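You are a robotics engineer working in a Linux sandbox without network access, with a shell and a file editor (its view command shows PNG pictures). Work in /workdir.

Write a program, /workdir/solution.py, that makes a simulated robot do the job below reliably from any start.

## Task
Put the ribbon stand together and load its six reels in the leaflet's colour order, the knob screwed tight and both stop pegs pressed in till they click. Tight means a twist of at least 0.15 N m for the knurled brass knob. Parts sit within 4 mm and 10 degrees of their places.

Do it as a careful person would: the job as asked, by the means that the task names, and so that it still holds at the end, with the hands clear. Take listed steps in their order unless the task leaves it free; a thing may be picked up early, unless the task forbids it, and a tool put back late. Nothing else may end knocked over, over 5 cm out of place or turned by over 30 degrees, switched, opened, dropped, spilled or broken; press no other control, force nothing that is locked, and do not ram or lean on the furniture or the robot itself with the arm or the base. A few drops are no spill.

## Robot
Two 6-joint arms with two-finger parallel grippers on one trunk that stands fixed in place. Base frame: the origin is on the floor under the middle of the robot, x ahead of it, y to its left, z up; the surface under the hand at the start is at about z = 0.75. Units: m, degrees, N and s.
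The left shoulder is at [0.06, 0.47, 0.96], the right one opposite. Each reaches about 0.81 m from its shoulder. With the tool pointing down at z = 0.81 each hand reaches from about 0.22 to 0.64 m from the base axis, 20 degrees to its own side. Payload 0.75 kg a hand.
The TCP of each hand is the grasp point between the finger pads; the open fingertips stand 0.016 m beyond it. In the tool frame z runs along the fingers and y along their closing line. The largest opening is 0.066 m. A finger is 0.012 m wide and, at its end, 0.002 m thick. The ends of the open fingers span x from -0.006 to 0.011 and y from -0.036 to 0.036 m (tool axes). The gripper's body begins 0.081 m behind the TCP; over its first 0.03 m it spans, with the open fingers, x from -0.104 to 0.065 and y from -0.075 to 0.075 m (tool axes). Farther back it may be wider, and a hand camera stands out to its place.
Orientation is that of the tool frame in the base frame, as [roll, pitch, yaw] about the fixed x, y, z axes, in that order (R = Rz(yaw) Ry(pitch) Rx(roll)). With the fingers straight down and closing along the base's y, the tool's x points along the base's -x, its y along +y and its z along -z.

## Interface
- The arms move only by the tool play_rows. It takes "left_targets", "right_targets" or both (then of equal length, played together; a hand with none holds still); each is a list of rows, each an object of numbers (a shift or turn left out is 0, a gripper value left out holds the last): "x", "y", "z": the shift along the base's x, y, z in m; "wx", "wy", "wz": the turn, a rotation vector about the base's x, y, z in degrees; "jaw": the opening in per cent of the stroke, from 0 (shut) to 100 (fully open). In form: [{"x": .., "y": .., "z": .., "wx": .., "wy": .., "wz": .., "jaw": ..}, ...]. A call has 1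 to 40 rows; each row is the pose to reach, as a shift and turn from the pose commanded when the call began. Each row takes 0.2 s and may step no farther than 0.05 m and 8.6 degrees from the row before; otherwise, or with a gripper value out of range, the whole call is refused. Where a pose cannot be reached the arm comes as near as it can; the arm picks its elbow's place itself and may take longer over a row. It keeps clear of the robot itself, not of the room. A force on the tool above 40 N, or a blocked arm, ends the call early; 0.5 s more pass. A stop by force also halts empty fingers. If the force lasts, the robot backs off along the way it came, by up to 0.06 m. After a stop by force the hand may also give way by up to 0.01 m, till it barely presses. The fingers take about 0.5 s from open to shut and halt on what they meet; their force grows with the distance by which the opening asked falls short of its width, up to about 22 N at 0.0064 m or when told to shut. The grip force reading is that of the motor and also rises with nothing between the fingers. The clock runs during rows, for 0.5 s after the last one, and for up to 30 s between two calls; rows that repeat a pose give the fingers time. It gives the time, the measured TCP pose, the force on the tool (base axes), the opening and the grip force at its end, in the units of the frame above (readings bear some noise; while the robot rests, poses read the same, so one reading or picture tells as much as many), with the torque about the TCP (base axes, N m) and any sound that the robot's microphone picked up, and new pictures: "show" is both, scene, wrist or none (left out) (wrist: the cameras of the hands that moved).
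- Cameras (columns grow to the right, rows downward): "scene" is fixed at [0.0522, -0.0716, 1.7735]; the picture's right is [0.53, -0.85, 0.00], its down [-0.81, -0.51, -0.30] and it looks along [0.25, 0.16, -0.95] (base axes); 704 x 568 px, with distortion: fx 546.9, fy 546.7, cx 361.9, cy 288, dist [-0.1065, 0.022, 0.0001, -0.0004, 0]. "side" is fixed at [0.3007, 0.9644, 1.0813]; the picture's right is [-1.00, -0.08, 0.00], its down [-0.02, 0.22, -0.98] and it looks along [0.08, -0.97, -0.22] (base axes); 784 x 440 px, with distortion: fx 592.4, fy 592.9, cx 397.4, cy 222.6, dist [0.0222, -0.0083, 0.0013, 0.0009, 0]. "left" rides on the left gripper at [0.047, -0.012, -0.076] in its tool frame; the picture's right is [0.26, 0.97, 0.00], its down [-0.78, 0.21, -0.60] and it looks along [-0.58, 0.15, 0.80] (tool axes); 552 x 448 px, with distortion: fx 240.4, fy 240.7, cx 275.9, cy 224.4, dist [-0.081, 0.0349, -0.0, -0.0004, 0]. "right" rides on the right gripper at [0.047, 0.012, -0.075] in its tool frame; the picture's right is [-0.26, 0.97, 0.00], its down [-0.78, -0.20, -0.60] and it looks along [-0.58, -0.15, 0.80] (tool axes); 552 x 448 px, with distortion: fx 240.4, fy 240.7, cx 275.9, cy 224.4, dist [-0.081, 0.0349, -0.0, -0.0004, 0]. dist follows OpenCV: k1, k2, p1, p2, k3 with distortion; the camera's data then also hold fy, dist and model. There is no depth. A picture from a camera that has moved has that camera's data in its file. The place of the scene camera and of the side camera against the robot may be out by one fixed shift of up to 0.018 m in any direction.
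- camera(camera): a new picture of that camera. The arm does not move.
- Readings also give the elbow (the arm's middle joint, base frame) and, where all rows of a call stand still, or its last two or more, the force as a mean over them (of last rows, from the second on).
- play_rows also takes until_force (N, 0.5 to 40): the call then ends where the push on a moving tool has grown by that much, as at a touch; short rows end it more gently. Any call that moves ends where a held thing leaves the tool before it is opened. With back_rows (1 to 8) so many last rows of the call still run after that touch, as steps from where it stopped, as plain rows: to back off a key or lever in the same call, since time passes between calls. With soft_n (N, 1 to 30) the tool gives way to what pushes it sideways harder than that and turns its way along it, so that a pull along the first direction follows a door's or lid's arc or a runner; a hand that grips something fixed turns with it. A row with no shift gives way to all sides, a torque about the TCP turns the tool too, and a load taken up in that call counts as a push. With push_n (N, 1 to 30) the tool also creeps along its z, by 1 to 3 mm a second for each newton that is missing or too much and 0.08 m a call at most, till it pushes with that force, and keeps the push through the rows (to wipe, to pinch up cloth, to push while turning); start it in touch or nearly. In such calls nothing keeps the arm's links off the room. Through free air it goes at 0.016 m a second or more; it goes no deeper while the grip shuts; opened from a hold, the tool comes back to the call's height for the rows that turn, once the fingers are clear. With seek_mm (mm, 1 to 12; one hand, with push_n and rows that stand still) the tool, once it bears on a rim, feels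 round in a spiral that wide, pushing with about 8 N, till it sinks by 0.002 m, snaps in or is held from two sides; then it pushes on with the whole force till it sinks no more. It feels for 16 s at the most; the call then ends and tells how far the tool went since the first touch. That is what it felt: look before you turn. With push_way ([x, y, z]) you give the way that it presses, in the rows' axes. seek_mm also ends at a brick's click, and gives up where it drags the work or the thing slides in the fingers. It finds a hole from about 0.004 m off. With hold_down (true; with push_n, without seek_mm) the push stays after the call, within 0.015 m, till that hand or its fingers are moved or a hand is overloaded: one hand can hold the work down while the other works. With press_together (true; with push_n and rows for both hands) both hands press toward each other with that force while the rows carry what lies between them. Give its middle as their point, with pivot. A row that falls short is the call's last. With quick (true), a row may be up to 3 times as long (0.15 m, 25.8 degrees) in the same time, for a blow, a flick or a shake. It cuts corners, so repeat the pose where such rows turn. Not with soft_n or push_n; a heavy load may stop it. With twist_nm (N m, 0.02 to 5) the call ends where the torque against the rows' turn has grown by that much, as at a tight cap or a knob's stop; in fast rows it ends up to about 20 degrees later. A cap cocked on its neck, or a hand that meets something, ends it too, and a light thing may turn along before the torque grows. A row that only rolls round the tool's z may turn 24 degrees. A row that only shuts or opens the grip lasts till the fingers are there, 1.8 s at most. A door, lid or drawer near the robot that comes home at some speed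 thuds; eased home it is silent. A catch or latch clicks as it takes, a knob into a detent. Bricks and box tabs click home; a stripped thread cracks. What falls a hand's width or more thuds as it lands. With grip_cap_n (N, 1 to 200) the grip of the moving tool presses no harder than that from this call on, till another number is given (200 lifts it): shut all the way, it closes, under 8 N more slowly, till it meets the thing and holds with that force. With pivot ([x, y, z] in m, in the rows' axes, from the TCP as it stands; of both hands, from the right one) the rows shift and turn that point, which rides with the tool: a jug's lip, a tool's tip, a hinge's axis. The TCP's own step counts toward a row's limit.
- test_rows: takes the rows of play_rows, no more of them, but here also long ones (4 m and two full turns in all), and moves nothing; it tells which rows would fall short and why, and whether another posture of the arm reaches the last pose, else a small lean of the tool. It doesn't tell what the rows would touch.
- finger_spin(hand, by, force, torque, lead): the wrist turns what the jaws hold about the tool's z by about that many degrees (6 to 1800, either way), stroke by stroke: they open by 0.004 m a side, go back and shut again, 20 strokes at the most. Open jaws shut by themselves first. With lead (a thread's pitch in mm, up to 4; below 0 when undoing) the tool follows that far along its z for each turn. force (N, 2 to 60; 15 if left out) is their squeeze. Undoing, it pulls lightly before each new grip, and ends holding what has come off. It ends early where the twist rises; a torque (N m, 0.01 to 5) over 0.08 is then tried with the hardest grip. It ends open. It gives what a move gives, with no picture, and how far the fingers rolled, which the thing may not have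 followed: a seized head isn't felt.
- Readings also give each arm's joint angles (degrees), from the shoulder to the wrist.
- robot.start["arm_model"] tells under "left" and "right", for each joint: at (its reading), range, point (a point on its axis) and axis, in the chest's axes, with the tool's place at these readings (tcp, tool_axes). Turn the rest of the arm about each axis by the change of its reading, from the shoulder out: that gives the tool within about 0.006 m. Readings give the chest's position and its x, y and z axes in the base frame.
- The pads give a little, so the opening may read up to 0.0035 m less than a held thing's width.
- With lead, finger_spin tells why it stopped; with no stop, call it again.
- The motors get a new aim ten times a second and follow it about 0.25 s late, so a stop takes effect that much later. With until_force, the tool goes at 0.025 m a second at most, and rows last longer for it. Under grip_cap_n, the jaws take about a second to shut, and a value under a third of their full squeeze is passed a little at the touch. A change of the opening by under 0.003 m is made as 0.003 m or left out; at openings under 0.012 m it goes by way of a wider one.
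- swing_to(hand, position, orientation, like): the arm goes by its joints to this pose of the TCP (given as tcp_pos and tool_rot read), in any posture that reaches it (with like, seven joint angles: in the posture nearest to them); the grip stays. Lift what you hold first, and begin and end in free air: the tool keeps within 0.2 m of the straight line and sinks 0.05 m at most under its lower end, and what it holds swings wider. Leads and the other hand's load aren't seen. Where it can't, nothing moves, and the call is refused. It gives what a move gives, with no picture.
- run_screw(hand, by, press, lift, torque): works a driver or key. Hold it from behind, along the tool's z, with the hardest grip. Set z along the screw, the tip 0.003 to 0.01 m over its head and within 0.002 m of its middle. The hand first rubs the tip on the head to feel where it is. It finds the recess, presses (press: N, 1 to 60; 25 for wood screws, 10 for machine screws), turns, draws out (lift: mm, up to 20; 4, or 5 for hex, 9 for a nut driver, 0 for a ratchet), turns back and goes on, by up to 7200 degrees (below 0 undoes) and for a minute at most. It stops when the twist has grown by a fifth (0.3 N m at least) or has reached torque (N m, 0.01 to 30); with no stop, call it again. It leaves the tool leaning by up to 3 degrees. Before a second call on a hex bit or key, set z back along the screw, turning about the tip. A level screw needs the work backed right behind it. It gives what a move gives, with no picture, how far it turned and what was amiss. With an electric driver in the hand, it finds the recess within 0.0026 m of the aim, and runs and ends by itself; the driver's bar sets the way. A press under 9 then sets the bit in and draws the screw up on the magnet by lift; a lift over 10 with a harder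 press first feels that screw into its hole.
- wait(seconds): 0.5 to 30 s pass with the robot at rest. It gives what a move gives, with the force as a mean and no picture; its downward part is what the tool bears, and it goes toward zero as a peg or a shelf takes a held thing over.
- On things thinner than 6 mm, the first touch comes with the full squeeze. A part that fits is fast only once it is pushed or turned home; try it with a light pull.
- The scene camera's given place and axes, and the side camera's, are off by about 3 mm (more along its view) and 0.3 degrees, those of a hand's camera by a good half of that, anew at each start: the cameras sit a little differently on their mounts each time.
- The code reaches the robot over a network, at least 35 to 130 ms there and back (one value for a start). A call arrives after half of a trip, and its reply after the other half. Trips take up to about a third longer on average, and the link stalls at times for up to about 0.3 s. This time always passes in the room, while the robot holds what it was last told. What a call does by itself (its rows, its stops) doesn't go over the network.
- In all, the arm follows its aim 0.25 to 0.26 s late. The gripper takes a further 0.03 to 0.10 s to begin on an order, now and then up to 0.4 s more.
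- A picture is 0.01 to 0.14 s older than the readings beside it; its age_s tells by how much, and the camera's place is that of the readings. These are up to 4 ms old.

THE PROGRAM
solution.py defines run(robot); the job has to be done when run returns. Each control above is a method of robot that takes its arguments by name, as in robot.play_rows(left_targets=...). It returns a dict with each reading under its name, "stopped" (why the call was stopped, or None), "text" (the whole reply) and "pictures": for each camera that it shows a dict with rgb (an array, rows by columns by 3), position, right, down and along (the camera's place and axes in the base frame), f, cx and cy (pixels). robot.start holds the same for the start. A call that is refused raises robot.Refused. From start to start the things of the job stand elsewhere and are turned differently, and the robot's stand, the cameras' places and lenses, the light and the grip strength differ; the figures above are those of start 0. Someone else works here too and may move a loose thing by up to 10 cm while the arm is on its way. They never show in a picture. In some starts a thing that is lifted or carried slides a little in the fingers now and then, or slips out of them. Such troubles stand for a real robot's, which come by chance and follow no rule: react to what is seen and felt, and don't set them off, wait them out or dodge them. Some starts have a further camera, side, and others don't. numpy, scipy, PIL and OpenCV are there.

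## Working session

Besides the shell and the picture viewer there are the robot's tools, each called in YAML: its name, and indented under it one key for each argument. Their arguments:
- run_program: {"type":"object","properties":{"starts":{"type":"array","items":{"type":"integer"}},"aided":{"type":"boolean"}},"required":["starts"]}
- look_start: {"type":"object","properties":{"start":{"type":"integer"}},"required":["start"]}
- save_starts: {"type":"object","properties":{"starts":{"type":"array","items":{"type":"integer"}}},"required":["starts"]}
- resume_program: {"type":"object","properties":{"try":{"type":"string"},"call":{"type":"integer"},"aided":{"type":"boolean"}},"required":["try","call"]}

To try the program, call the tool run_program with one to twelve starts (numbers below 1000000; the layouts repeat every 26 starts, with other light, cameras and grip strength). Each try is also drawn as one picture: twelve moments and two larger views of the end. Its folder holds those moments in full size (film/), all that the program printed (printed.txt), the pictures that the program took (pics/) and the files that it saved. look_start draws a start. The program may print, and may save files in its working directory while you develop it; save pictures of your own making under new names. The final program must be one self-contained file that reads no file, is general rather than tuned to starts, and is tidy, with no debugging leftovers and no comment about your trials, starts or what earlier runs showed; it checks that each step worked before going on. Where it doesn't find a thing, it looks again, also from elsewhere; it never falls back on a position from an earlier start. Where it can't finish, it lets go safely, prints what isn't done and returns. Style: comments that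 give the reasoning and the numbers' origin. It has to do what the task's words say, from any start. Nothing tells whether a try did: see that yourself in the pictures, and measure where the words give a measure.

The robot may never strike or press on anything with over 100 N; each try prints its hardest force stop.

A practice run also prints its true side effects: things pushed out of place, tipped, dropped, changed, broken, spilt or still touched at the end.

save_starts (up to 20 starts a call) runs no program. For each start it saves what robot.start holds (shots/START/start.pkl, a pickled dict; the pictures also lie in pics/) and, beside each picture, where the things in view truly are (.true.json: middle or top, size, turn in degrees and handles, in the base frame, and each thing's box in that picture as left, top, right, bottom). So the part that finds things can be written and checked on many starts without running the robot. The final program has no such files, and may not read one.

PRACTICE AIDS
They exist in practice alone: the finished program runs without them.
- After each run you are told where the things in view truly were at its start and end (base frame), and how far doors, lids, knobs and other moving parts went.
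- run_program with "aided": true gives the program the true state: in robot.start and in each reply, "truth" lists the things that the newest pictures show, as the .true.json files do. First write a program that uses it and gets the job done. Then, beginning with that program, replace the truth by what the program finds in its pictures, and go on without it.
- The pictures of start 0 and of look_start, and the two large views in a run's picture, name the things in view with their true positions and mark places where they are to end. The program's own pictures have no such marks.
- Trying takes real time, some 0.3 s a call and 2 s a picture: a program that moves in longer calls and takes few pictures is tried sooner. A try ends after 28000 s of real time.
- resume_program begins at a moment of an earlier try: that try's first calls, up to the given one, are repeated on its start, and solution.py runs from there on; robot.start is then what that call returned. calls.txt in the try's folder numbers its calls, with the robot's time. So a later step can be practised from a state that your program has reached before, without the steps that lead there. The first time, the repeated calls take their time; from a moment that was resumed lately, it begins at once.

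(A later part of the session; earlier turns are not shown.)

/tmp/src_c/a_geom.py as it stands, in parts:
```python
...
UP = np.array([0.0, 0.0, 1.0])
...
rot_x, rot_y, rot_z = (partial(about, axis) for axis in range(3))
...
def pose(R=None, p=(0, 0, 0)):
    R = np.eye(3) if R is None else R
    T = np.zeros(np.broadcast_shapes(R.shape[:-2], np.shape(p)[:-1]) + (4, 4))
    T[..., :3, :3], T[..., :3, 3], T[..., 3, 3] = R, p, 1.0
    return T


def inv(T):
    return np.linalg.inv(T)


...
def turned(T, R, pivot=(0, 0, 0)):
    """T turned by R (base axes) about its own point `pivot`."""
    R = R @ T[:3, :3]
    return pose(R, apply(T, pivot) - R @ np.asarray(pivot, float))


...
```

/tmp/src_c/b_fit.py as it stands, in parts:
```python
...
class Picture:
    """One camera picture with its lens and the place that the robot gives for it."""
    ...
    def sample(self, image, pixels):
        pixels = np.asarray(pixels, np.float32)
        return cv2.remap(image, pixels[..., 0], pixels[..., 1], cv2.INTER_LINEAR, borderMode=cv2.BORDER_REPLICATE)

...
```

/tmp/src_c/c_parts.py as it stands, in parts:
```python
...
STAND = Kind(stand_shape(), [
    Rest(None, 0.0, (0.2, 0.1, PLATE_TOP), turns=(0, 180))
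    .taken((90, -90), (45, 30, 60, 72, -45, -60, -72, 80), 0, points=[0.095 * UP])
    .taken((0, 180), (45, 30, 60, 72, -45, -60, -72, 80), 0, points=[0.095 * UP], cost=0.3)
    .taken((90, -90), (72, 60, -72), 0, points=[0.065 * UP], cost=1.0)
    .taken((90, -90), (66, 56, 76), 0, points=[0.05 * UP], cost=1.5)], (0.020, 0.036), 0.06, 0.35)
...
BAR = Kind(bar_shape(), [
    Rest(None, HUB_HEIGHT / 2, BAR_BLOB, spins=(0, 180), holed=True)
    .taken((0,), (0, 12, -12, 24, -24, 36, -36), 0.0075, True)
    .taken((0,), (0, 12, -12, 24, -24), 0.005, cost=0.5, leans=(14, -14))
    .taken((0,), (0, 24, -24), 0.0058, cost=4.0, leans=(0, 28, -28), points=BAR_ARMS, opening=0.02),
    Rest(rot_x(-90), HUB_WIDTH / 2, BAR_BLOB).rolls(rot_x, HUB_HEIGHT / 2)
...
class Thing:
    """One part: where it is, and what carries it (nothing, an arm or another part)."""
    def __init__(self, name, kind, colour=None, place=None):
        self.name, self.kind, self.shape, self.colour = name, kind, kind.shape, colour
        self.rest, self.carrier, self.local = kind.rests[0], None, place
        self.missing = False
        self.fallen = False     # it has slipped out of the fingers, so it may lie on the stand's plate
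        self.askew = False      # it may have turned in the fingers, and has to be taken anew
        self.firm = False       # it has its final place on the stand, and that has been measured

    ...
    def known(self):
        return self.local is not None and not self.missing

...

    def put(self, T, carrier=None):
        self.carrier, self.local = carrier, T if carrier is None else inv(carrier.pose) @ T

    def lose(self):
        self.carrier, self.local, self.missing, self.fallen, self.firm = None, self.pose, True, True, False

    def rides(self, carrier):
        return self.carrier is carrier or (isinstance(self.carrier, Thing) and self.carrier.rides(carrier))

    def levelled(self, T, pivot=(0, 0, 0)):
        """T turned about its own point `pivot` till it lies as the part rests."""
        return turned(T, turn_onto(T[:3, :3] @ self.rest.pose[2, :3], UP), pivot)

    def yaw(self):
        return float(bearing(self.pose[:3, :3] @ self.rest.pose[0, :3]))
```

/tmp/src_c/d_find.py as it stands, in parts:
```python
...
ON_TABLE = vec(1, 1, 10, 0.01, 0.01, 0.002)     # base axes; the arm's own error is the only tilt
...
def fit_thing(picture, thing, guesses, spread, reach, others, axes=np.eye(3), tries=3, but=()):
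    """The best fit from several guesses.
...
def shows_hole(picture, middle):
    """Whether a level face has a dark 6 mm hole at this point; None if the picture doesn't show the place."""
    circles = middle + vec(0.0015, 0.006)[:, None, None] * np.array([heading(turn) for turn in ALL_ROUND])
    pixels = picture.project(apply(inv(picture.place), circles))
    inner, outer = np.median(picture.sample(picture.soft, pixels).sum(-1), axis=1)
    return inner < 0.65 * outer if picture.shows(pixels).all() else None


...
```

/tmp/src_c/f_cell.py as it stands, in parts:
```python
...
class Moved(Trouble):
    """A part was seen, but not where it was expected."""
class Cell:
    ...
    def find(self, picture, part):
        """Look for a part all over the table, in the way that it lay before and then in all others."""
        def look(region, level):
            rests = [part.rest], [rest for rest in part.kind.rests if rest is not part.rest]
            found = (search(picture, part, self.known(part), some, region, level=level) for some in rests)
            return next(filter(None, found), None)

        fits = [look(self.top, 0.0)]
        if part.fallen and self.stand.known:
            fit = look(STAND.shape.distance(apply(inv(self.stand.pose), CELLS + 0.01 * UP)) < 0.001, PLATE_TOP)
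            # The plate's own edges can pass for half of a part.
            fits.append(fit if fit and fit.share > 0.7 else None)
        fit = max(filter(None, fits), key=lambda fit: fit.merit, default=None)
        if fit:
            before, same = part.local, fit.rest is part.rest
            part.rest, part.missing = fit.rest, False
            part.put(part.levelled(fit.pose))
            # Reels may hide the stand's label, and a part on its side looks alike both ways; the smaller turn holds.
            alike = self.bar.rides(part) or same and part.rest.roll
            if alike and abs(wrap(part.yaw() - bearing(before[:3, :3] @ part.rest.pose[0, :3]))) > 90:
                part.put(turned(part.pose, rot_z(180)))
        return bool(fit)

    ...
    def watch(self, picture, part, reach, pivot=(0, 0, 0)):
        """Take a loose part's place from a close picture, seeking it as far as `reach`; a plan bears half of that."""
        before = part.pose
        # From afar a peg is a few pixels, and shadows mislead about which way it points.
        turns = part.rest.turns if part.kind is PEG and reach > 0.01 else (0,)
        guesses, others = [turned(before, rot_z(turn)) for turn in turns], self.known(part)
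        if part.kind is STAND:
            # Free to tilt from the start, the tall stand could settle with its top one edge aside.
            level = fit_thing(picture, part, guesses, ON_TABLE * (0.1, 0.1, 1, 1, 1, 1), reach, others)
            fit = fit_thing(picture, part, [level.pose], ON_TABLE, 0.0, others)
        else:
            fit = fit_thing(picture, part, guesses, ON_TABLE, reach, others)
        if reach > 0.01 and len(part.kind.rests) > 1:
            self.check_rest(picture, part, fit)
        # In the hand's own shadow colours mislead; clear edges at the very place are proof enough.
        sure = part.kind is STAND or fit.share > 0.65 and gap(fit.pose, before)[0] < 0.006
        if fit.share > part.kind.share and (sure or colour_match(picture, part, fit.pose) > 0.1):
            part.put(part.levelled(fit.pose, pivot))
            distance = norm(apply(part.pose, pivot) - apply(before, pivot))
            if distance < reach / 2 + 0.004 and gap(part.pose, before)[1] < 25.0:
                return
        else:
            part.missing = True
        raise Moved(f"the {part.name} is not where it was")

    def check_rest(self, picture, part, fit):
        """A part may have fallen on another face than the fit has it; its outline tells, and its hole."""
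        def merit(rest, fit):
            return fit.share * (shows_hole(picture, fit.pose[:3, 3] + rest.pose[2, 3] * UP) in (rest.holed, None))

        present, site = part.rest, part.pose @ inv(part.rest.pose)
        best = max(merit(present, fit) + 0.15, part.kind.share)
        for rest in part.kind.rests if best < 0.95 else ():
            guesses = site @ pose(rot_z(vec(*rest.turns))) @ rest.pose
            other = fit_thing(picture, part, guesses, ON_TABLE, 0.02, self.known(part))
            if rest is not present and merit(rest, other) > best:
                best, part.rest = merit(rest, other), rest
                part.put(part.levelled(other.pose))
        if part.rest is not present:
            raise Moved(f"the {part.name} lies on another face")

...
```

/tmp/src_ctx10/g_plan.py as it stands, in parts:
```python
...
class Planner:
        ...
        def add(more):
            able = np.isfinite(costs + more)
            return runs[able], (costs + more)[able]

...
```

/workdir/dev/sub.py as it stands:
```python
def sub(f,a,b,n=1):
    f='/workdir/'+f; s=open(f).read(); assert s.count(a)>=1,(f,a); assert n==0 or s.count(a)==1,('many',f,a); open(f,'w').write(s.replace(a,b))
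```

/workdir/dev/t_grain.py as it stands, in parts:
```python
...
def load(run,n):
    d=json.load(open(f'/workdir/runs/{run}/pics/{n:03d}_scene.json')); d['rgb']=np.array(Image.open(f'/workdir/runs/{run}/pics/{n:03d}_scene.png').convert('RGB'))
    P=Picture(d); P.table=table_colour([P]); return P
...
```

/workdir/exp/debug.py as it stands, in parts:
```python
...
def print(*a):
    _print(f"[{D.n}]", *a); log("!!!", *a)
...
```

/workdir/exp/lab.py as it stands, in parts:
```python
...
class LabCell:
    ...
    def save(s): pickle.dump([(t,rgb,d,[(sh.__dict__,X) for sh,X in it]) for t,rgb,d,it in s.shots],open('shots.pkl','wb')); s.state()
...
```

```bash
cd /workdir; python3 - <<'E'
from PIL import Image
out=Image.new('RGB',(3*552,448))
for i,n in enumerate(['073_start346/pics/044_left','072_start346/pics/044_left','072_start346/pics/058_left']):
    out.paste(Image.open(f'/workdir/runs/{n}.png'),(i*552,0))
out.save('/workdir/v/a.png')
E
grep -n "^def fit_thing" -A40 src/*.py | cut -d- -f3-; grep -n "^def shows_hole" -A18 src/*.py | cut -d- -f3-; grep -n "^def colour_match" -A18 src/*.py | cut -d- -f3-; sed -n 200,373p src/b_fit.py
```

```text
src/d_find.py:126:def fit_thing(picture, thing, guesses, spread, reach, others, axes=np.eye(3), tries=3, but=()):
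    """The best fit from several guesses.

    What the thing carries goes with each guess; what is `firm` there is fitted with it, `but` for those named.
    """
    firm = [other for other in others if other.rides(thing) and other.firm and other not in but]
    shape = thing.shape
    if firm:
        shape = Group([(part.shape, inv(thing.pose) @ part.pose) for part in (thing, *firm)])
    fits = [fit_part(picture, shape, guess, spread, reach, [
        (other.shape, guess @ inv(thing.pose) @ other.pose if other.rides(thing) else other.pose)
        for other in others if other not in firm], axes, tries) for guess in guesses]
    return max(fits, key=lambda fit: fit.amount)


def colour_match(picture, thing, T):
    """How much of the part's blob has its colour if it lies at T."""
    length, width, height = thing.rest.blob
    spots = np.stack(np.meshgrid(np.linspace(-0.4, 0.4, 9) * length, np.linspace(-0.4, 0.4, 9) * width, [height]), -1)
    pixels = picture.project(apply(inv(picture.place) @ T @ inv(thing.rest.pose), spots[:, :, 0]))
    shown = picture.shows(pixels)
    like = likeness(tones(picture.sample(picture.soft, pixels), picture.table), thing.colour)
    return float(like[shown].mean()) if shown.any() else 0.0


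def shows_hole(picture, middle):
    """Whether a level face has a dark 6 mm hole at this point; None if the picture doesn't show the place."""
    circles = middle + vec(0.0015, 0.006)[:, None, None] * np.array([heading(turn) for turn in ALL_ROUND])
    pixels = picture.project(apply(inv(picture.place), circles))
    inner, outer = np.median(picture.sample(picture.soft, pixels).sum(-1), axis=1)
    return inner < 0.65 * outer if picture.shows(pixels).all() else None


def ribbon_place(picture, bar, reel):
    """How far along a bar at this pose the picture shows a reel's ribbon, good to 0.6 mm from the scene camera."""
    eye = apply(inv(bar), picture.place[:3, 3])
    x, turn = np.meshgrid(reel.local[0, 3] + np.linspace(-0.02, 0.02, 81), bearing(eye[1:]) + np.linspace(-40, 40, 15))
    points = np.stack([x, REEL_RADIUS * np.cos(np.radians(turn)), REEL_RADIUS * np.sin(np.radians(turn))], -1)
    tone = tones(picture.sample(picture.soft, picture.project(apply(inv(picture.place) @ bar, points))), picture.table)
    own = np.median(tone[:, 32:49], axis=1, keepdims=True)
    if max(RIBBONS, key=lambda colour: likeness(own, colour).mean()) != reel.colour:
src/d_find.py:151:def shows_hole(picture, middle):
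    """Whether a level face has a dark 6 mm hole at this point; None if the picture doesn't show the place."""
    circles = middle + vec(0.0015, 0.006)[:, None, None] * np.array([heading(turn) for turn in ALL_ROUND])
    pixels = picture.project(apply(inv(picture.place), circles))
    inner, outer = np.median(picture.sample(picture.soft, pixels).sum(-1), axis=1)
    return inner < 0.65 * outer if picture.shows(pixels).all() else None


def ribbon_place(picture, bar, reel):
    """How far along a bar at this pose the picture shows a reel's ribbon, good to 0.6 mm from the scene camera."""
    eye = apply(inv(bar), picture.place[:3, 3])
    x, turn = np.meshgrid(reel.local[0, 3] + np.linspace(-0.02, 0.02, 81), bearing(eye[1:]) + np.linspace(-40, 40, 15))
    points = np.stack([x, REEL_RADIUS * np.cos(np.radians(turn)), REEL_RADIUS * np.sin(np.radians(turn))], -1)
    tone = tones(picture.sample(picture.soft, picture.project(apply(inv(picture.place) @ bar, points))), picture.table)
    own = np.median(tone[:, 32:49], axis=1, keepdims=True)
    if max(RIBBONS, key=lambda colour: likeness(own, colour).mean()) != reel.colour:
        return None
    # The satin shines in streaks along the bar, so each streak is held against its own middle.
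    leeway = 0.3 * np.hypot(own[..., 0], own[..., 1]) + 0.02
src/d_find.py:141:def colour_match(picture, thing, T):
    """How much of the part's blob has its colour if it lies at T."""
    length, width, height = thing.rest.blob
    spots = np.stack(np.meshgrid(np.linspace(-0.4, 0.4, 9) * length, np.linspace(-0.4, 0.4, 9) * width, [height]), -1)
    pixels = picture.project(apply(inv(picture.place) @ T @ inv(thing.rest.pose), spots[:, :, 0]))
    shown = picture.shows(pixels)
    like = likeness(tones(picture.sample(picture.soft, pixels), picture.table), thing.colour)
    return float(like[shown].mean()) if shown.any() else 0.0


def shows_hole(picture, middle):
    """Whether a level face has a dark 6 mm hole at this point; None if the picture doesn't show the place."""
    circles = middle + vec(0.0015, 0.006)[:, None, None] * np.array([heading(turn) for turn in ALL_ROUND])
    pixels = picture.project(apply(inv(picture.place), circles))
    inner, outer = np.median(picture.sample(picture.soft, pixels).sum(-1), axis=1)
    return inner < 0.65 * outer if picture.shows(pixels).all() else None


def ribbon_place(picture, bar, reel):
    def hides(self, eye, points):
        """Which points lie behind the shape; a graze of under 1 mm is an edge of its own."""
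        rays = points - eye
        length = np.linalg.norm(rays, axis=1)
        enter, leave = self.spans(eye, rays / length[:, None])
        return (np.minimum(leave, length) - enter > 0.001).any(0)

    def edges(self, eye):
        """The edge points that face `eye`: place, direction, outward side, colour step and solid.

        The solid is -1 for all points but those of the outline.
        """
        rows = list(self.fixed)
        for index, s in enumerate(self.solids):
            if not s.sides:
                continue
            direction = np.eye(3)[s.axis]
            toward = (eye - s.low) * (1 - direction)
            cos = s.radius / norm(toward)
            for sign in (-1, 1) if cos < 1 else ():
                out = cos * unit(toward) + sign * math.sqrt(1 - cos * cos) * np.cross(direction, unit(toward))
                points = self._between(s.low, s.high) + s.radius * out
                columns = (points, direction, toward, -toward, out, ANY_STEP)
                rows.append(np.column_stack([np.broadcast_to(c, points.shape) for c in columns]
                                            + [np.full(len(points), index)]))
        rows = np.vstack(rows)
        points, along, face_a, face_b, out, step = np.split(rows[:, :18], 6, axis=1)
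        solid = rows[:, 18].astype(int)
        view = (eye - points) / np.linalg.norm(eye - points, axis=1)[:, None]
        front_a, front_b = (face_a * view).sum(1), (face_b * view).sum(1)
        outline = (front_a > 0) != (front_b > 0)
        rounded = np.array([s.rounded for s in self.solids] + [0.0])[solid]
        keep = np.where(solid < 0, front_a > 0.15, outline | ((front_a > 0) & (rounded == 0)))
        keep &= np.abs((along * view).sum(1)) < 0.97
        keep[keep] = ~self.hides(eye, (points + rounded[:, None] * out)[keep])
        return points[keep], along[keep], out[keep], step[keep], np.where(outline, solid, -1)[keep]


class Group(Shape):
    """Shapes that are fixed to one another, each given with its pose."""

    def __init__(self, bodies):
        super().__init__()
        self.bodies = bodies
        self.solids = [solid for shape, _ in bodies for solid in shape.solids]
        self.size = max(shape.size + norm(T[:3, 3]) for shape, T in bodies)

    def spans(self, eye, rays):
        spans = np.concatenate([np.array(shape.spans(apply(inv(T), eye), rays @ T[:3, :3]))[:, k > 0:]
                                for k, (shape, T) in enumerate(self.bodies)], axis=1)
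        return spans[0], spans[1]

    def edges(self, eye):
        columns, first = [], 0
        for shape, T in self.bodies:
            points, along, out, step, solid = shape.edges(apply(inv(T), eye))
            points, keep = apply(T, points), np.ones(len(points), bool)
            for other, Y in self.bodies:
                if Y is not T:
                    keep[keep] = ~other.hides(apply(inv(Y), eye), apply(inv(Y), points[keep]))
            solid = np.where(solid < 0, -1, solid + first)
            columns.append([c[keep] for c in (points, along @ T[:3, :3].T, out @ T[:3, :3].T, step, solid)])
            first += len(shape.solids)
        return [np.concatenate(column) for column in zip(*columns)]


def visible_edges(picture, shape, X, screens=()):
    """Edge points of `shape` at pose X (camera axes), with their pixels and outward picture normals.

    `screens` are (shape, pose) pairs of other things that may stand in front or behind.
    """
    points, along, out, step, solid = shape.edges(inv(X)[:3, 3])
    seen = apply(X, points)
    pixels = picture.project(seen)
    keep = (seen[:, 2] > 0.02) & picture.shows(pixels)
    for other, Y in screens:
        keep[keep] = ~other.hides(inv(Y)[:3, 3], apply(inv(Y), seen[keep]))
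    points, along, out, step, solid, pixels = (a[keep] for a in (points, along, out, step, solid, pixels))
    past = apply(X, points + 0.001 * out)
    layers = [(shape, X), *screens]
    stuffs = [stuff for other, _ in layers for stuff in ["table"] + [s.stuff for s in other.solids]]
    behind = np.vstack([other.spans(inv(Y)[:3, 3], past @ Y[:3, :3])[0] for other, Y in layers]).argmin(0)
    for own, other in set(zip(solid[solid >= 0], behind[solid >= 0])):
        step[(solid == own) & (behind == other)] = colour_step(shape.solids[own].stuff, stuffs[other])
    tangent = picture.project(apply(X, points + 1e-4 * along)) - pixels
    stretch = np.linalg.norm(tangent, axis=1) + 1e-9
    normal = tangent[:, ::-1] * (1, -1) / stretch[:, None]
    normal *= np.sign(((picture.project(apply(X, points + 1e-4 * out)) - pixels) * normal).sum(1) + 1e-12)[:, None]
    # Points closer than 3 px share their error, so they count for less; so do edges of unknown colours.
    weight = np.minimum(1.0, stretch * 1e4 * shape.spacing / 3.0) * np.where(step.any(1), 1.0, 0.5)
    return points, pixels, normal, step, weight


def edge_profiles(picture, pixels, normal, step, offsets):
    """How strongly the expected colour step shows at each offset along each normal."""
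    spots = pixels[:, None] + offsets[None, :, None] * normal[:, None]
    side = normal[:, None, ::-1] * (1, -1)
    colours = sum(picture.sample(picture.soft, spots + k * side) for k in (-1, 0, 1)) / 3
    slope = np.gradient(colours, offsets, axis=1)
    response = np.where(step.any(1)[:, None], (slope * step[:, None]).sum(2), 0.6 * np.linalg.norm(slope, axis=2))
    return response * picture.shows(spots), colours.mean(2)


def twist(X, delta):
    """X moved by a turn (rad) and a shift (m) given in its own axes."""
    return X @ pose(cv2.Rodrigues(delta[:3])[0], delta[3:])


class Fit:
    """A fitted pose in the camera's axes, the share of the expected edges that were found, and their amount."""

    def __init__(self, X, share=0.0, amount=0.0):
        self.X, self.share, self.amount = X, share, amount


def fit_shape(picture, shape, X, spread, reaches=(8, 5, 3, 2, 2), screens=(), prior=None):
    """Refine pose X (camera axes) so that the shape's edges lie on the picture's.

    `spread` gives how far the pose may stray from `prior` (X if left out): three turns in
    degrees and three shifts in m, in the shape's axes. `reaches` are the search widths in px.
    """
    prior = X if prior is None else prior
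    stiffness = 1.0 / np.concatenate([np.radians(spread[:3]), spread[3:]]) ** 2
    result = Fit(X)
    for reach in reaches:
        points, pixels, normal, step, weight = visible_edges(picture, shape, X, screens)
        if len(points) < 8:
            return Fit(X)
        offsets = np.arange(-reach - 1, reach + 1.01, 0.5)
        response, light = edge_profiles(picture, pixels, normal, step, offsets)
        contrast = response / (light + 20.0)
        peak = np.zeros(response.shape, bool)
        peak[:, 1:-1] = (response[:, 1:-1] >= response[:, :-2]) & (response[:, 1:-1] > response[:, 2:])
        # A step of 1.5 % of the brightness per px stands clear of the grain.
        merit = np.where(peak & (contrast > 0.015), contrast / (np.abs(contrast) + 0.06), 0.0)
        best = (merit * np.exp(-0.5 * (offsets / (0.8 * reach)) ** 2)).argmax(1).clip(1, len(offsets) - 2)
        rows = np.arange(len(best))
        a, b, c = (response[rows, best + k] for k in (-1, 0, 1))
        found = offsets[best] + 0.25 * np.clip((a - c) / np.minimum(a - 2 * b + c, -1e-6), -1, 1)
        trust = weight * merit[rows, best]
        goal = (pixels * normal).sum(1) + found
        probes = [twist(X, d) for d in np.eye(6) * 1e-5]
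        J = np.column_stack([((picture.project(apply(P, points)) - pixels) * normal).sum(1) / 1e-5 for P in probes])
        for scale in (0.6 * reach, 0.4 * reach, 0.25 * reach):
            miss = goal - (picture.project(apply(X, points)) * normal).sum(1)
            w = trust / (1 + (miss / max(scale, 0.6)) ** 2) ** 2 / 0.5 ** 2
            away = inv(prior) @ X
            away = np.concatenate([cv2.Rodrigues(away[:3, :3])[0][:, 0], away[:3, :3].T @ away[:3, 3]])
            H = J.T @ (J * w[:, None]) + np.diag(stiffness)
            X = twist(X, np.linalg.solve(H, J.T @ (w * miss) - stiffness * away))
        amount = float(weight[(trust > 0) & (np.abs(miss) < 1.0)].sum())
        result = Fit(X, amount / weight.sum(), amount)
    return result


def slide_search(picture, shape, X, reach, screens=(), count=1):
    """Poses near X, turned about the camera, whose edges best meet the picture's within `reach` px."""
    points, pixels, normal, step, weight = visible_edges(picture, shape, X, screens)
    if len(points) < 8:
        return [X]
    every = slice(None, None, max(1, len(points) // 150))
    seen, normal, step, weight = apply(X, points[every]), normal[every], step[every], weight[every]
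    axes = frame(seen.mean(0), (1, 0, 0))
    grid = np.arange(-reach, reach + 0.1, 2.0)
    turns = np.stack(np.meshgrid(grid, grid), -1).reshape(-1, 2) / picture.f
    turns = Rotation.from_rotvec(turns @ axes[:, :2].T).as_matrix()
    spots = picture.project(seen @ turns.transpose(0, 2, 1))
    slope = sum(picture.sample(picture.slopes[k], spots) * normal[:, k, None] for k in (0, 1))
    contrast = np.where(step.any(1), np.maximum((slope * step).sum(2), 0), 0.6 * np.linalg.norm(slope, axis=2))
    score = ((contrast / (contrast + 0.03)) @ weight).reshape(len(grid), -1)
    tops = np.flatnonzero(score == ndimage.maximum_filter(score, 5))
    return [pose(turns[k]) @ X for k in tops[np.argsort(-score.ravel()[tops])][:count]]
```

View /workdir/v/a.png

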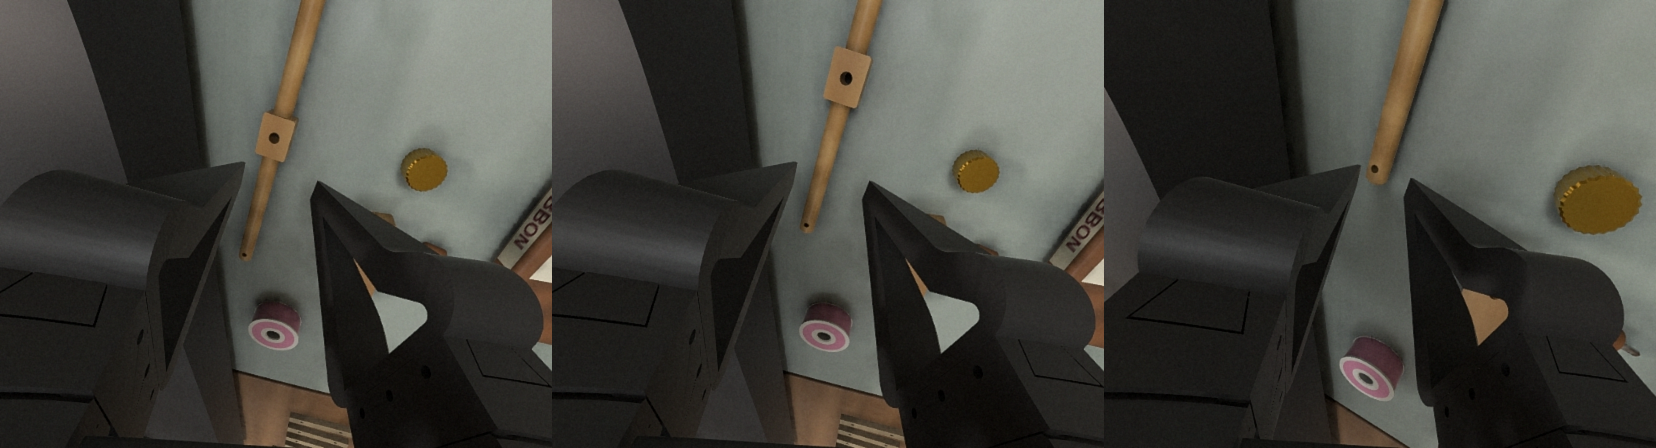

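```bash
cd /workdir/dev; grep -n "^def fit_part" -A22 ../src/d_find.py; cat > t_along.py <<'E'
from lib import *
from PIL import Image
def fits(run):
    f=open(f'/workdir/runs/{run}/ov/fits.pkl','rb')
    while True:
        try: yield pickle.load(f)
        except Exception: return
def picture(run,rec,path=None):
    no,who,name,idx,raw,place,hid=rec[:7]
    d=dict(raw); d['rgb']=np.array(Image.open(path or f'/workdir/runs/{run}/ov/{no:04d}.png').convert('RGB'))
    P=Picture(d); P.place=place; P.hidden=np.unpackbits(hid)[:P.height*P.width].reshape(P.height,P.width)>0; return P
if __name__=='__main__':
    rec=next(r for r in fits('073_start346') if r[1]=='watch' and r[2]=='cross bar')
    P=picture('073_start346',rec,'/workdir/runs/072_start346/pics/044_left.png'); G=rec[7][0]
    t=Thing('bar',BAR,'beech',place=G)
    for x in np.arange(-.1,.101,.025):
        t0=time.time(); f=fit_thing(P,t,[G@pose(None,(x,0,0))],ON_TABLE,0.02,[])
        print(f'{x:.3f} share {f.share:.2f} n {f.amount:.0f}',(inv(G)@f.pose)[:3,3]*1000,'hole',shows_hole(P,f.pose[:3,3]+.008*UP),f'{time.time()-t0:.2f}s')
    T=G@pose(rot_x(-90),(0,0,.002)); f=fit_thing(P,t,[T],ON_TABLE,0.02,[]); print('side',f.share,(inv(G)@f.pose)[:3,3]*1000)
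E
python3 t_along.py; grep -h "fit watch cross bar" ../runs/0[5-7]*/log.txt | sed 's/.*share \([0-9.]*\) .*/\1/' | sort -n | awk '{a[NR]=$1} END{print NR; for(i=1;i<=25;i++) printf "%s ",a[i]; print a[int(NR/2)]}'; grep -h "fit survey cross bar" ../runs/0[5-7]*/log.txt | wc -l
```

```text
106:def fit_part(picture, shape, guess, spread, reach=0.0, bodies=(), axes=np.eye(3), tries=3):
107-    """Fit a shape near its guessed pose, which may be `reach` m out. The fit's `pose` is in the base frame.
108-
109-    `spread` is given in `axes`; `bodies` are the other things, as (shape, pose).
110-    """
111-    X = inv(picture.place) @ guess
112-    share = (guess[:3, :3].T @ axes) ** 2
113-    spread = np.sqrt(np.concatenate([share @ spread[:3] ** 2, share @ spread[3:] ** 2]))
114-    screens = [(other, inv(picture.place) @ T) for other, T in bodies]
115-    screens = [(other, Y) for other, Y in screens
116-               if angle_between(X[:3, 3], Y[:3, 3]) < shape.apparent(X) + other.apparent(Y) + 3.0]
117-    pixels = min(40.0, reach * picture.f / norm(X[:3, 3]))
118-    starts = [X] + (slide_search(picture, shape, X, pixels, screens, tries) if pixels > 3 else [])
119-    reaches = (8, 6, 4, 3, 2, 2) if norm(X[:3, 3]) < picture.f / 1000 else (4, 3, 2, 2)
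120-    fit = max((fit_shape(picture, shape, start, spread, reaches, screens, X) for start in starts),
121-              key=lambda fit: fit.amount)
122-    fit.pose = picture.place @ fit.X
123-    return fit
124-
125-
126-def fit_thing(picture, thing, guesses, spread, reach, others, axes=np.eye(3), tries=3, but=()):
127-    """The best fit from several guesses.
128-
-0.100 share 0.53 n 71 [-79.1213   3.0425  -0.7143] hole None 0.09s
-0.075 share 0.52 n 96 [-52.3659   2.7875  -0.291 ] hole False 0.09s
-0.050 share 0.95 n 185 [-36.0623   2.9588   1.6357] hole True 0.10s
-0.025 share 0.96 n 187 [-36.0521   2.9269   1.5218] hole True 0.11s
-0.000 share 0.69 n 133 [-24.5822   2.1638  -3.2533] hole False 0.10s
0.025 share 0.42 n 93 [26.0521  2.0082 -1.5234] hole False 0.09s
0.050 share 0.43 n 95 [31.478   2.012  -1.1966] hole False 0.10s
0.075 share 0.42 n 93 [83.4801  1.8787  0.5472] hole False 0.10s
0.100 share 0.44 n 91 [94.7636  1.536  -1.2939] hole False 0.10s
side 0.6884820829331462 [-31.6902   2.6649  -0.439 ]
182
0.64 0.64 0.64 0.66 0.72 0.76 0.78 0.85 0.91 0.92 0.93 0.93 0.93 0.93 0.93 0.94 0.94 0.95 0.95 0.95 0.95 0.96 0.96 0.96 0.96 0.99
0
```

```bash
cd /workdir; python3 - <<'E'
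import sys; sys.path.insert(0,'/workdir/dev')
from sub import sub
sub('src/f_cell.py','''            fit = fit_thing(picture, part, guesses, ON_TABLE, reach, others)
        if reach > 0.01 and len(part.kind.rests) > 1:
''','''            fit = fit_thing(picture, part, guesses, ON_TABLE, reach, others)
        if part.kind is BAR:
            self.check_along(picture, part, fit)
        if reach > 0.01 and len(part.kind.rests) > 1:
''')
sub('src/f_cell.py','''    def check_rest(self, picture, part, fit):
''','''    def check_along(self, picture, part, fit):
        """A long part that was moved along itself, by up to 10 cm, still shows most of its edges at the old place."""
        if fit.share < 0.88:
            guesses = part.pose @ pose(None, np.outer(np.linspace(-0.1, 0.1, 9), (1, 0, 0)))
            other = fit_thing(picture, part, guesses, ON_TABLE, 0.02, self.known(part))
            if other.share > max(fit.share + 0.12, 0.7):
                part.put(part.levelled(other.pose))
                raise Moved(f"the {part.name} has moved")

    def check_rest(self, picture, part, fit):
''')
sub('src/f_cell.py','''                best, part.rest = merit(rest, other), rest
                part.put(part.levelled(other.pose))
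''','''                best = merit(rest, other)
                part.lay(rest, other.pose)
''')
sub('src/f_cell.py','''            part.rest, part.missing = fit.rest, False
            part.put(part.levelled(fit.pose))
''','''            part.lay(fit.rest, fit.pose)
''')
sub('src/c_parts.py','''        self.missing = False
        self.fallen = False ''','''        self.missing = False
        self.left_at = None     # where it was first seen, or where it last left a hand
        self.fallen = False ''')
sub('src/c_parts.py','''    def put(self, T, carrier=None):
        self.carrier, self.local = carrier, T if carrier is None else inv(carrier.pose) @ T

    def lose(self):
        self.carrier, self.local, self.missing, self.fallen, self.firm = None, self.pose, True, True, False
''','''    def put(self, T, carrier=None):
        if self.carrier or self.left_at is None:
            self.left_at = T[:3, 3]
        self.carrier, self.local = carrier, T if carrier is None else inv(carrier.pose) @ T

    def lay(self, rest, T):
        """It has been seen lying on this rest."""
        tipped, self.rest, self.missing = rest.roll and rest is not self.rest, rest, False
        self.put(self.levelled(T))
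        # Pegs click only into the bar's top, which looks like its underside. It faces the way that the bar has tipped.
        if tipped and self.kind is BAR and (self.pose[:3, 3] - self.left_at) @ self.pose[:3, 2] < 0:
            self.put(turned(self.pose, rot_z(180)))

    def lose(self):
        self.put(self.pose)
        self.missing, self.fallen, self.firm = True, True, False
''')
E
cd dev; cat > t_along2.py <<'E'
from t_along import *
import random
random.seed(1)
runs=[r.split('/')[-3] for r in sorted(glob.glob('/workdir/runs/0[5-7]*/ov/fits.pkl'))]
kinds={'cross bar':(BAR,'beech'),'stand':(STAND,'walnut')}
name=sys.argv[1]; recs=[]
for run in runs:
    seen=set()
    for r in fits(run):
        if r[1]=='watch' and r[2]==name and r[0] not in seen and not any(o[2] for o in r[12]):
            seen.add(r[0]); recs.append((run,r))
print(len(recs))
for run,r in random.sample(recs,int(sys.argv[2])):
    P=picture(run,r); G=r[11]; t=Thing(name,*kinds[name],place=G); 
    if abs(G[2,2])<.9: continue
    f0=fit_thing(P,t,[G],ON_TABLE,0.0,[]); out=[f'{run} {r[0]} reach {r[9]} true {f0.share:.2f}']
    for x in (0.0,-.1,-.06,-.035,.035,.06,.1):
        t.put(t.levelled(G)@pose(None,(x,0,0))); f=fit_thing(P,t,[t.pose],ON_TABLE,r[9],[])
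        gs=t.pose@pose(None,np.outer(np.linspace(-.1,.1,9),(1,0,0))); o=fit_thing(P,t,gs,ON_TABLE,0.02,[]) if f.share<.88 else f
        hit=o.share>max(f.share+.12,.7); e=lambda q:(inv(G)@q.pose)[0,3]*1000
        out.append(f'{f.share:.2f}@{e(f):.0f}'+(f'>{e(o):.0f}' if hit else ''))
    print(*out,sep=' | ',flush=True)
E
(python3 t_along2.py 'cross bar' 24 > /tmp/bar.txt &  python3 t_along2.py stand 16 > /tmp/stand.txt; wait); cat /tmp/bar.txt /tmp/stand.txt; cat ../exp/slip.py; sed -n 1,65p ../src/i_job.py
```

```text
182
053_start231 63 reach 0.004 true 0.98 | 0.98@-0 | 0.61@-102>-0 | 0.41@-60>-0 | 0.43@-34>-0 | 0.53@27>-0 | 0.39@57>-0 | 0.37@104>-0
058_start309 38 reach 0.004 true 0.99 | 0.99@-0 | 0.67@-103>-0 | 0.45@-64>-0 | 0.47@-32>-0 | 0.49@35>-0 | 0.40@58>-0 | 0.37@102>-0
053_start213 37 reach 0.004 true 0.98 | 0.98@-0 | 0.61@-105>-0 | 0.43@-54>-0 | 0.45@-32>-0 | 0.49@30>-0 | 0.42@60>-0 | 0.42@104>-0
055_start245 107 reach 0.02 true 0.64 | 0.64@-0 | 0.70@-116 | 0.57@-88 | 0.51@-12 | 0.55@16 | 0.45@44 | 0.42@121
053_start226 98 reach 0.004 true 0.99 | 0.99@0 | 0.63@-100>0 | 0.44@-59>-0 | 0.43@-33>-0 | 0.58@26>0 | 0.43@60>0 | 0.37@103>0
057_start309 58 reach 0.02 true 1.00 | 1.00@-0 | 0.66@-105>-0 | 0.42@-44>0 | 0.71@-11>0 | 0.77@10>0 | 0.45@41>0 | 0.39@103>-0
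057_start300 284 reach 0.004 true 0.99 | 0.99@-0 | 0.58@-101>-0 | 0.39@-57>0 | 0.41@-30>0 | 0.51@27>-0 | 0.38@60>-0 | 0.36@105>-0
057_start300 751 reach 0.02 true 0.99 | 0.99@0 | 0.65@-104>0 | 0.40@-37>0 | 0.76@1>0 | 0.71@12>0 | 0.43@42>0 | 0.43@120>0
069_start233 53 reach 0.02 true 0.93 | 0.93@0 | 0.74@-118>0 | 0.42@-41>0 | 0.69@-9>0 | 0.67@10>0 | 0.45@39>0 | 0.41@120>0
055_start253 73 reach 0.02 true 0.65 | 0.65@-0 | 0.85@-119 | 0.38@-34 | 0.55@-19 | 0.64@3 | 0.50@37 | 0.42@84
055_start242 33 reach 0.02 true 0.93 | 0.93@-0 | 0.61@-88>-0 | 0.43@-36>-0 | 0.73@-0>-0 | 0.73@9>-0 | 0.44@41>-0 | 0.42@102>-0
053_start220 81 reach 0.004 true 0.97 | 0.97@0 | 0.63@-105>-0 | 0.42@-50>0 | 0.44@-27>0 | 0.46@33>-0 | 0.38@58>-0 | 0.38@103>-0
057_start309 33 reach 0.02 true 0.98 | 0.98@-0 | 0.65@-100>-0 | 0.38@-33>0 | 0.65@-17>0 | 0.77@11>-0 | 0.46@43>-0 | 0.33@84>-0
053_start208 50 reach 0.02 true 1.00 | 1.00@-0 | 0.60@-88>-0 | 0.45@-39>0 | 0.59@-13>0 | 0.73@11>-0 | 0.47@36>-0 | 0.43@120>-0
057_start300 77 reach 0.02 true 0.99 | 0.99@0 | 0.61@-88>0 | 0.43@-31>0 | 0.74@0>0 | 0.76@4>0 | 0.43@38>0 | 0.43@119>0
069_start209 203 reach 0.004 true 0.99 | 0.99@-0 | 0.59@-104>-0 | 0.33@-48>-0 | 0.37@-30>-0 | 0.50@27>-0 | 0.35@59>-0 | 0.34@104>-0
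051_start86 10 reach 0.02 true 0.58 | 0.59@-0 | 0.33@-100 | 0.38@-28 | 0.50@-13 | 0.54@18 | 0.47@39 | 0.47@70
057_start300 280 reach 0.02 true 0.99 | 1.00@0 | 0.65@-104>0 | 0.42@-33>0 | 0.84@-3>0 | 0.70@11>0 | 0.42@47>0 | 0.32@103>0
055_start242 83 reach 0.004 true 0.99 | 0.99@-0 | 0.62@-104>-0 | 0.35@-46>-0 | 0.40@-29>-0 | 0.52@27>-0 | 0.37@63>-0 | 0.35@103>-0
067_start333 57 reach 0.004 true 0.98 | 0.98@-0 | 0.58@-101>-0 | 0.39@-49>-0 | 0.41@-33>-0 | 0.44@32>-0 | 0.39@56>-0 | 0.38@103>0
053_start222 58 reach 0.004 true 0.99 | 0.99@-0 | 0.60@-104>-0 | 0.38@-55>-0 | 0.39@-27>-0 | 0.52@27>-0 | 0.37@61>-0 | 0.37@104>-0
055_start249 180 reach 0.004 true 0.97 | 0.96@-0 | 0.64@-104>-0 | 0.34@-43>0 | 0.41@-26>0 | 0.52@27>0 | 0.34@58>0 | 0.35@105>0
276
053_start233 96 reach 0.004 true 0.60 | 0.61@-0 | 0.62@-98 | 0.40@-55 | 0.44@-31 | 0.45@32 | 0.31@59 | 0.32@95
053_start218 73 reach 0.004 true 0.49 | 0.50@0 | 0.27@-97 | 0.42@-55 | 0.30@-39 | 0.37@38 | 0.35@59 | 0.55@100
055_start251 146 reach 0.004 true 0.70 | 0.74@0 | 0.38@-97>0 | 0.54@-58>4 | 0.63@-33 | 0.49@31>2 | 0.55@59>2 | 0.45@100>0
053_start232 37 reach 0.004 true 0.86 | 0.87@-0 | 0.36@-97>-0 | 0.49@-56>-0 | 0.62@-34>-0 | 0.57@32>-0 | 0.38@59>-0 | 0.33@100>-0
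069_start233 121 reach 0.004 true 0.86 | 0.86@-0 | 0.58@-97>-0 | 0.63@-59>-0 | 0.65@-33>-0 | 0.56@36>-0 | 0.45@59>-0 | 0.26@97>-0
069_start215 64 reach 0.02 true 0.71 | 0.72@-0 | 0.67@-80 | 0.63@-42 | 0.63@-26 | 0.69@23 | 0.60@43 | 0.45@93>-0
069_start226 39 reach 0.004 true 0.88 | 0.89@0 | 0.31@-101>0 | 0.17@-63>0 | 0.24@-28>0 | 0.22@33>0 | 0.22@66>0 | 0.21@105>0
058_start300 91 reach 0.004 true 0.68 | 0.69@0 | 0.61@-104 | 0.31@-55 | 0.43@-33 | 0.46@36 | 0.35@60 | 0.27@95
055_start247 68 reach 0.004 true 0.69 | 0.69@-0 | 0.26@-100 | 0.37@-56 | 0.41@-35 | 0.43@30 | 0.34@59 | 0.28@95
053_start226 37 reach 0.004 true 0.87 | 0.87@0 | 0.35@-102>0 | 0.18@-64>0 | 0.24@-29>0 | 0.22@33>0 | 0.24@65>0 | 0.23@105>0
069_start233 39 reach 0.004 true 0.82 | 0.81@-0 | 0.27@-97>-0 | 0.24@-56>0 | 0.19@-34>0 | 0.21@33 | 0.22@60 | 0.20@102>-0
053_start211 68 reach 0.02 true 0.65 | 0.65@-0 | 0.37@-83 | 0.48@-47 | 0.57@-33 | 0.54@23 | 0.55@46 | 0.53@88
058_start309 103 reach 0.004 true 0.70 | 0.71@0 | 0.56@-98>0 | 0.49@-59 | 0.50@-31 | 0.53@36 | 0.41@58 | 0.36@96>0
069_start209 213 reach 0.004 true 0.69 | 0.69@-0 | 0.20@-99 | 0.40@-60 | 0.36@-35 | 0.40@31 | 0.37@61 | 0.21@99
053_start208 36 reach 0.004 true 0.91 | 0.92@0 | 0.36@-97>0 | 0.31@-60>0 | 0.27@-34>0 | 0.26@33 | 0.28@58 | 0.22@100>0
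069_start215 33 reach 0.02 true 0.78 | 0.78@-0 | 0.25@-111>-0 | 0.19@-40>-0 | 0.31@-23>-0 | 0.31@26>-0 | 0.25@48>-0 | 0.16@112>-0


# ======================= development only: open the jaws once in mid-carry =======================
class S: plan = None; count = Counter(); done = 0
_play = Arm.play
def slip_play(self, commands, jaw=None, **options):
    part = self.cell.held(self)
    if S.plan is None:
        g = np.random.default_rng(int(abs(self.cell.robot.start["left_tcp_pos"][0] + self.cell.robot.start["right_tcp_pos"][1] * 7) * 1e5) + SLIP_SEED); S.g = g
        S.plan = {kind: int(g.integers(0, top)) for kind, top in SLIP_KINDS.items()}; log("slip plan", S.plan)
    if part and part.kind is not STAND and not options and len(commands) > 4 and np.abs(commands[-1] - self.aim).max() > 1:
        name = part.name.split()[-1]; k = S.count[name]; S.count[name] += 1
        if S.plan.get(name) == k:
            n = int(S.g.integers(2, len(commands))); _play(self, commands[:n]); w = self.width
            print("FORCED SLIP", part.name, (part.pose[:3, 3] * 1000).round(), "rel stand", (apply(inv(self.cell.stand.pose), part.pose[:3, 3]) * 1000).round())
            _play(self, [self.aim] * 4, jaw=min(STROKE, w + 0.012)); _play(self, [self.aim] * 5, jaw=0.0)
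            D.truth = self.cell.robot.camera(camera="scene").get("truth", []); D.n += 1; print("  lies", true_rel(part.name))
            self.relax()
            raise Trouble("the arm was stopped: the held thing left the tool")
    return _play(self, commands, jaw, **options)
Arm.play = slip_play
SLIP_SEED = 0
SLIP_KINDS = dict(bar=3, knob=3, reel=16, peg=4)
# ---------------------------------------------------------------------------
# The job, in the leaflet's steps. Each step may be begun again after trouble.
# ---------------------------------------------------------------------------
Step = namedtuple("Step", "name way work")
PUSHING_TIP = vec(0.0094, 0, 0.016)     # the fingertips' edge that leads when the tilted hand pushes a reel
PRESSING_TIP = vec(-0.0004, 0, 0.016)   # and their other edge, which is then the lowest
REEL_SAG = BORE_RADIUS - ROD_RADIUS     # a reel hangs on the bar
KNOB_HOLD = KNOB.rests[0].holds[0].part
# The knob's middle when 4 mm of the stud are inside it and its thread begins, and when it bears on the hub.
KNOB_PERCHED, KNOB_SEATED = STUD_TOP - 0.004 + KNOB_HEIGHT / 2, SEAT + HUB_HEIGHT + KNOB_HEIGHT / 2
KNOB_PITCH = 0.001
# A hole takes up a miss of about 1.5 mm, so a pin that misses is tried again that far to each side.
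HOPS = [0.0015 * vec(x, y, 0) for x, y in ((0, 0), (1, 0), (-1, 0), (0, 1), (0, -1), (2, 0), (-2, 0),
                                          (1, 1), (-1, -1), (1, -1), (-1, 1))]
TIGHT = 0.23        # N m: the 0.15 that the task asks, 0.06 for the wrist's own friction, and some to spare


class Job(Handler):
    def steps(self):
        order = self.cell.order
        steps = [Step("cross bar", BAR_WAY, self.fit_bar), Step("knob", KNOB_WAY, self.fit_knob)]
        for (k, place), end in product(enumerate(REEL_PLACES), (-1, 1)):
            reel = self.cell.reels[order[3 + k] if end > 0 else order[2 - k]]
            steps.append(Step(reel.name, reel_way(end, place), partial(self.load_reel, reel, end, place)))
        for name, end in (("first", -1), ("second", 1)):
            steps.append(Step(f"{name} stop peg", peg_way(end), partial(self.fit_peg, end)))
        return steps + [Step("checking the reels' places", peg_way(1), self.check_reels)]

    def sight(self, arm, reach, pivot):
        """Measure the held part and the stand in one picture, so that the arm's own error drops out."""
        cell, picture = self.cell, arm.look()
        if cell.held(arm) and not cell.measure_hold(arm, picture):
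            cell.held(arm).askew = True
            raise Trouble(f"the {cell.held(arm).name} can't be made out in the fingers")
        cell.watch(picture, cell.stand, reach, pivot)
        return picture

    def sight_end(self, arm, reach, end):
        """Like sight, and then go by the bar's end itself, which is nearer and what matters."""
        cell, bar, point = self.cell, self.cell.bar, vec(end * PEG_HOLE, 0, 0)
        picture = self.sight(arm, reach, point + BAR_AXIS * UP)
        bodies, axes = [(thing.shape, thing.pose) for thing in cell.known(bar)], bar.pose[:3, :3]
        # Only right over it does the hand see enough of the end to seek it along the bar.
        shifts = (0.0,) if reach > 0.01 else (0.0, -0.003, 0.003, -0.006, 0.006)
        spread = vec(0.1, 0.1, 0.3, 0.0015, 0.0015, 0.001)
        fit = max((fit_part(picture, bar.shape, shifted(bar.pose, shift * axes[:, 0]), spread, 0.0, bodies, axes)
                   for shift in shifts), key=lambda fit: fit.amount)
        if fit.share > bar.kind.share:
            cell.stand.put(shifted(cell.stand.pose, apply(fit.pose, point) - apply(bar.pose, point)))
        return picture

    def seen_on_stand(self, picture, part, guesses, spread):
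        """Where the picture shows a part that sits on the stand, in the stand's axes."""
        stand = self.cell.stand
        fit = fit_thing(picture, part, guesses, spread, 0.0, self.cell.known(part), stand.pose[:3, :3])
        if fit.share < part.kind.share:
            raise Trouble(f"the {part.name} can't be made out on the stand")
        return inv(stand.pose) @ fit.pose

    def best_hand(self, way):
        """The arm and the turn for going back to a part that is on the stand already."""
        options = [(*self.planner.best_turn(arm, way, way.kind.rests[0].holds[0].part), arm) for arm in self.cell.arms]
        _, end, arm = min(options, key=lambda option: option[0])
        return arm, end[:3, :3]
```

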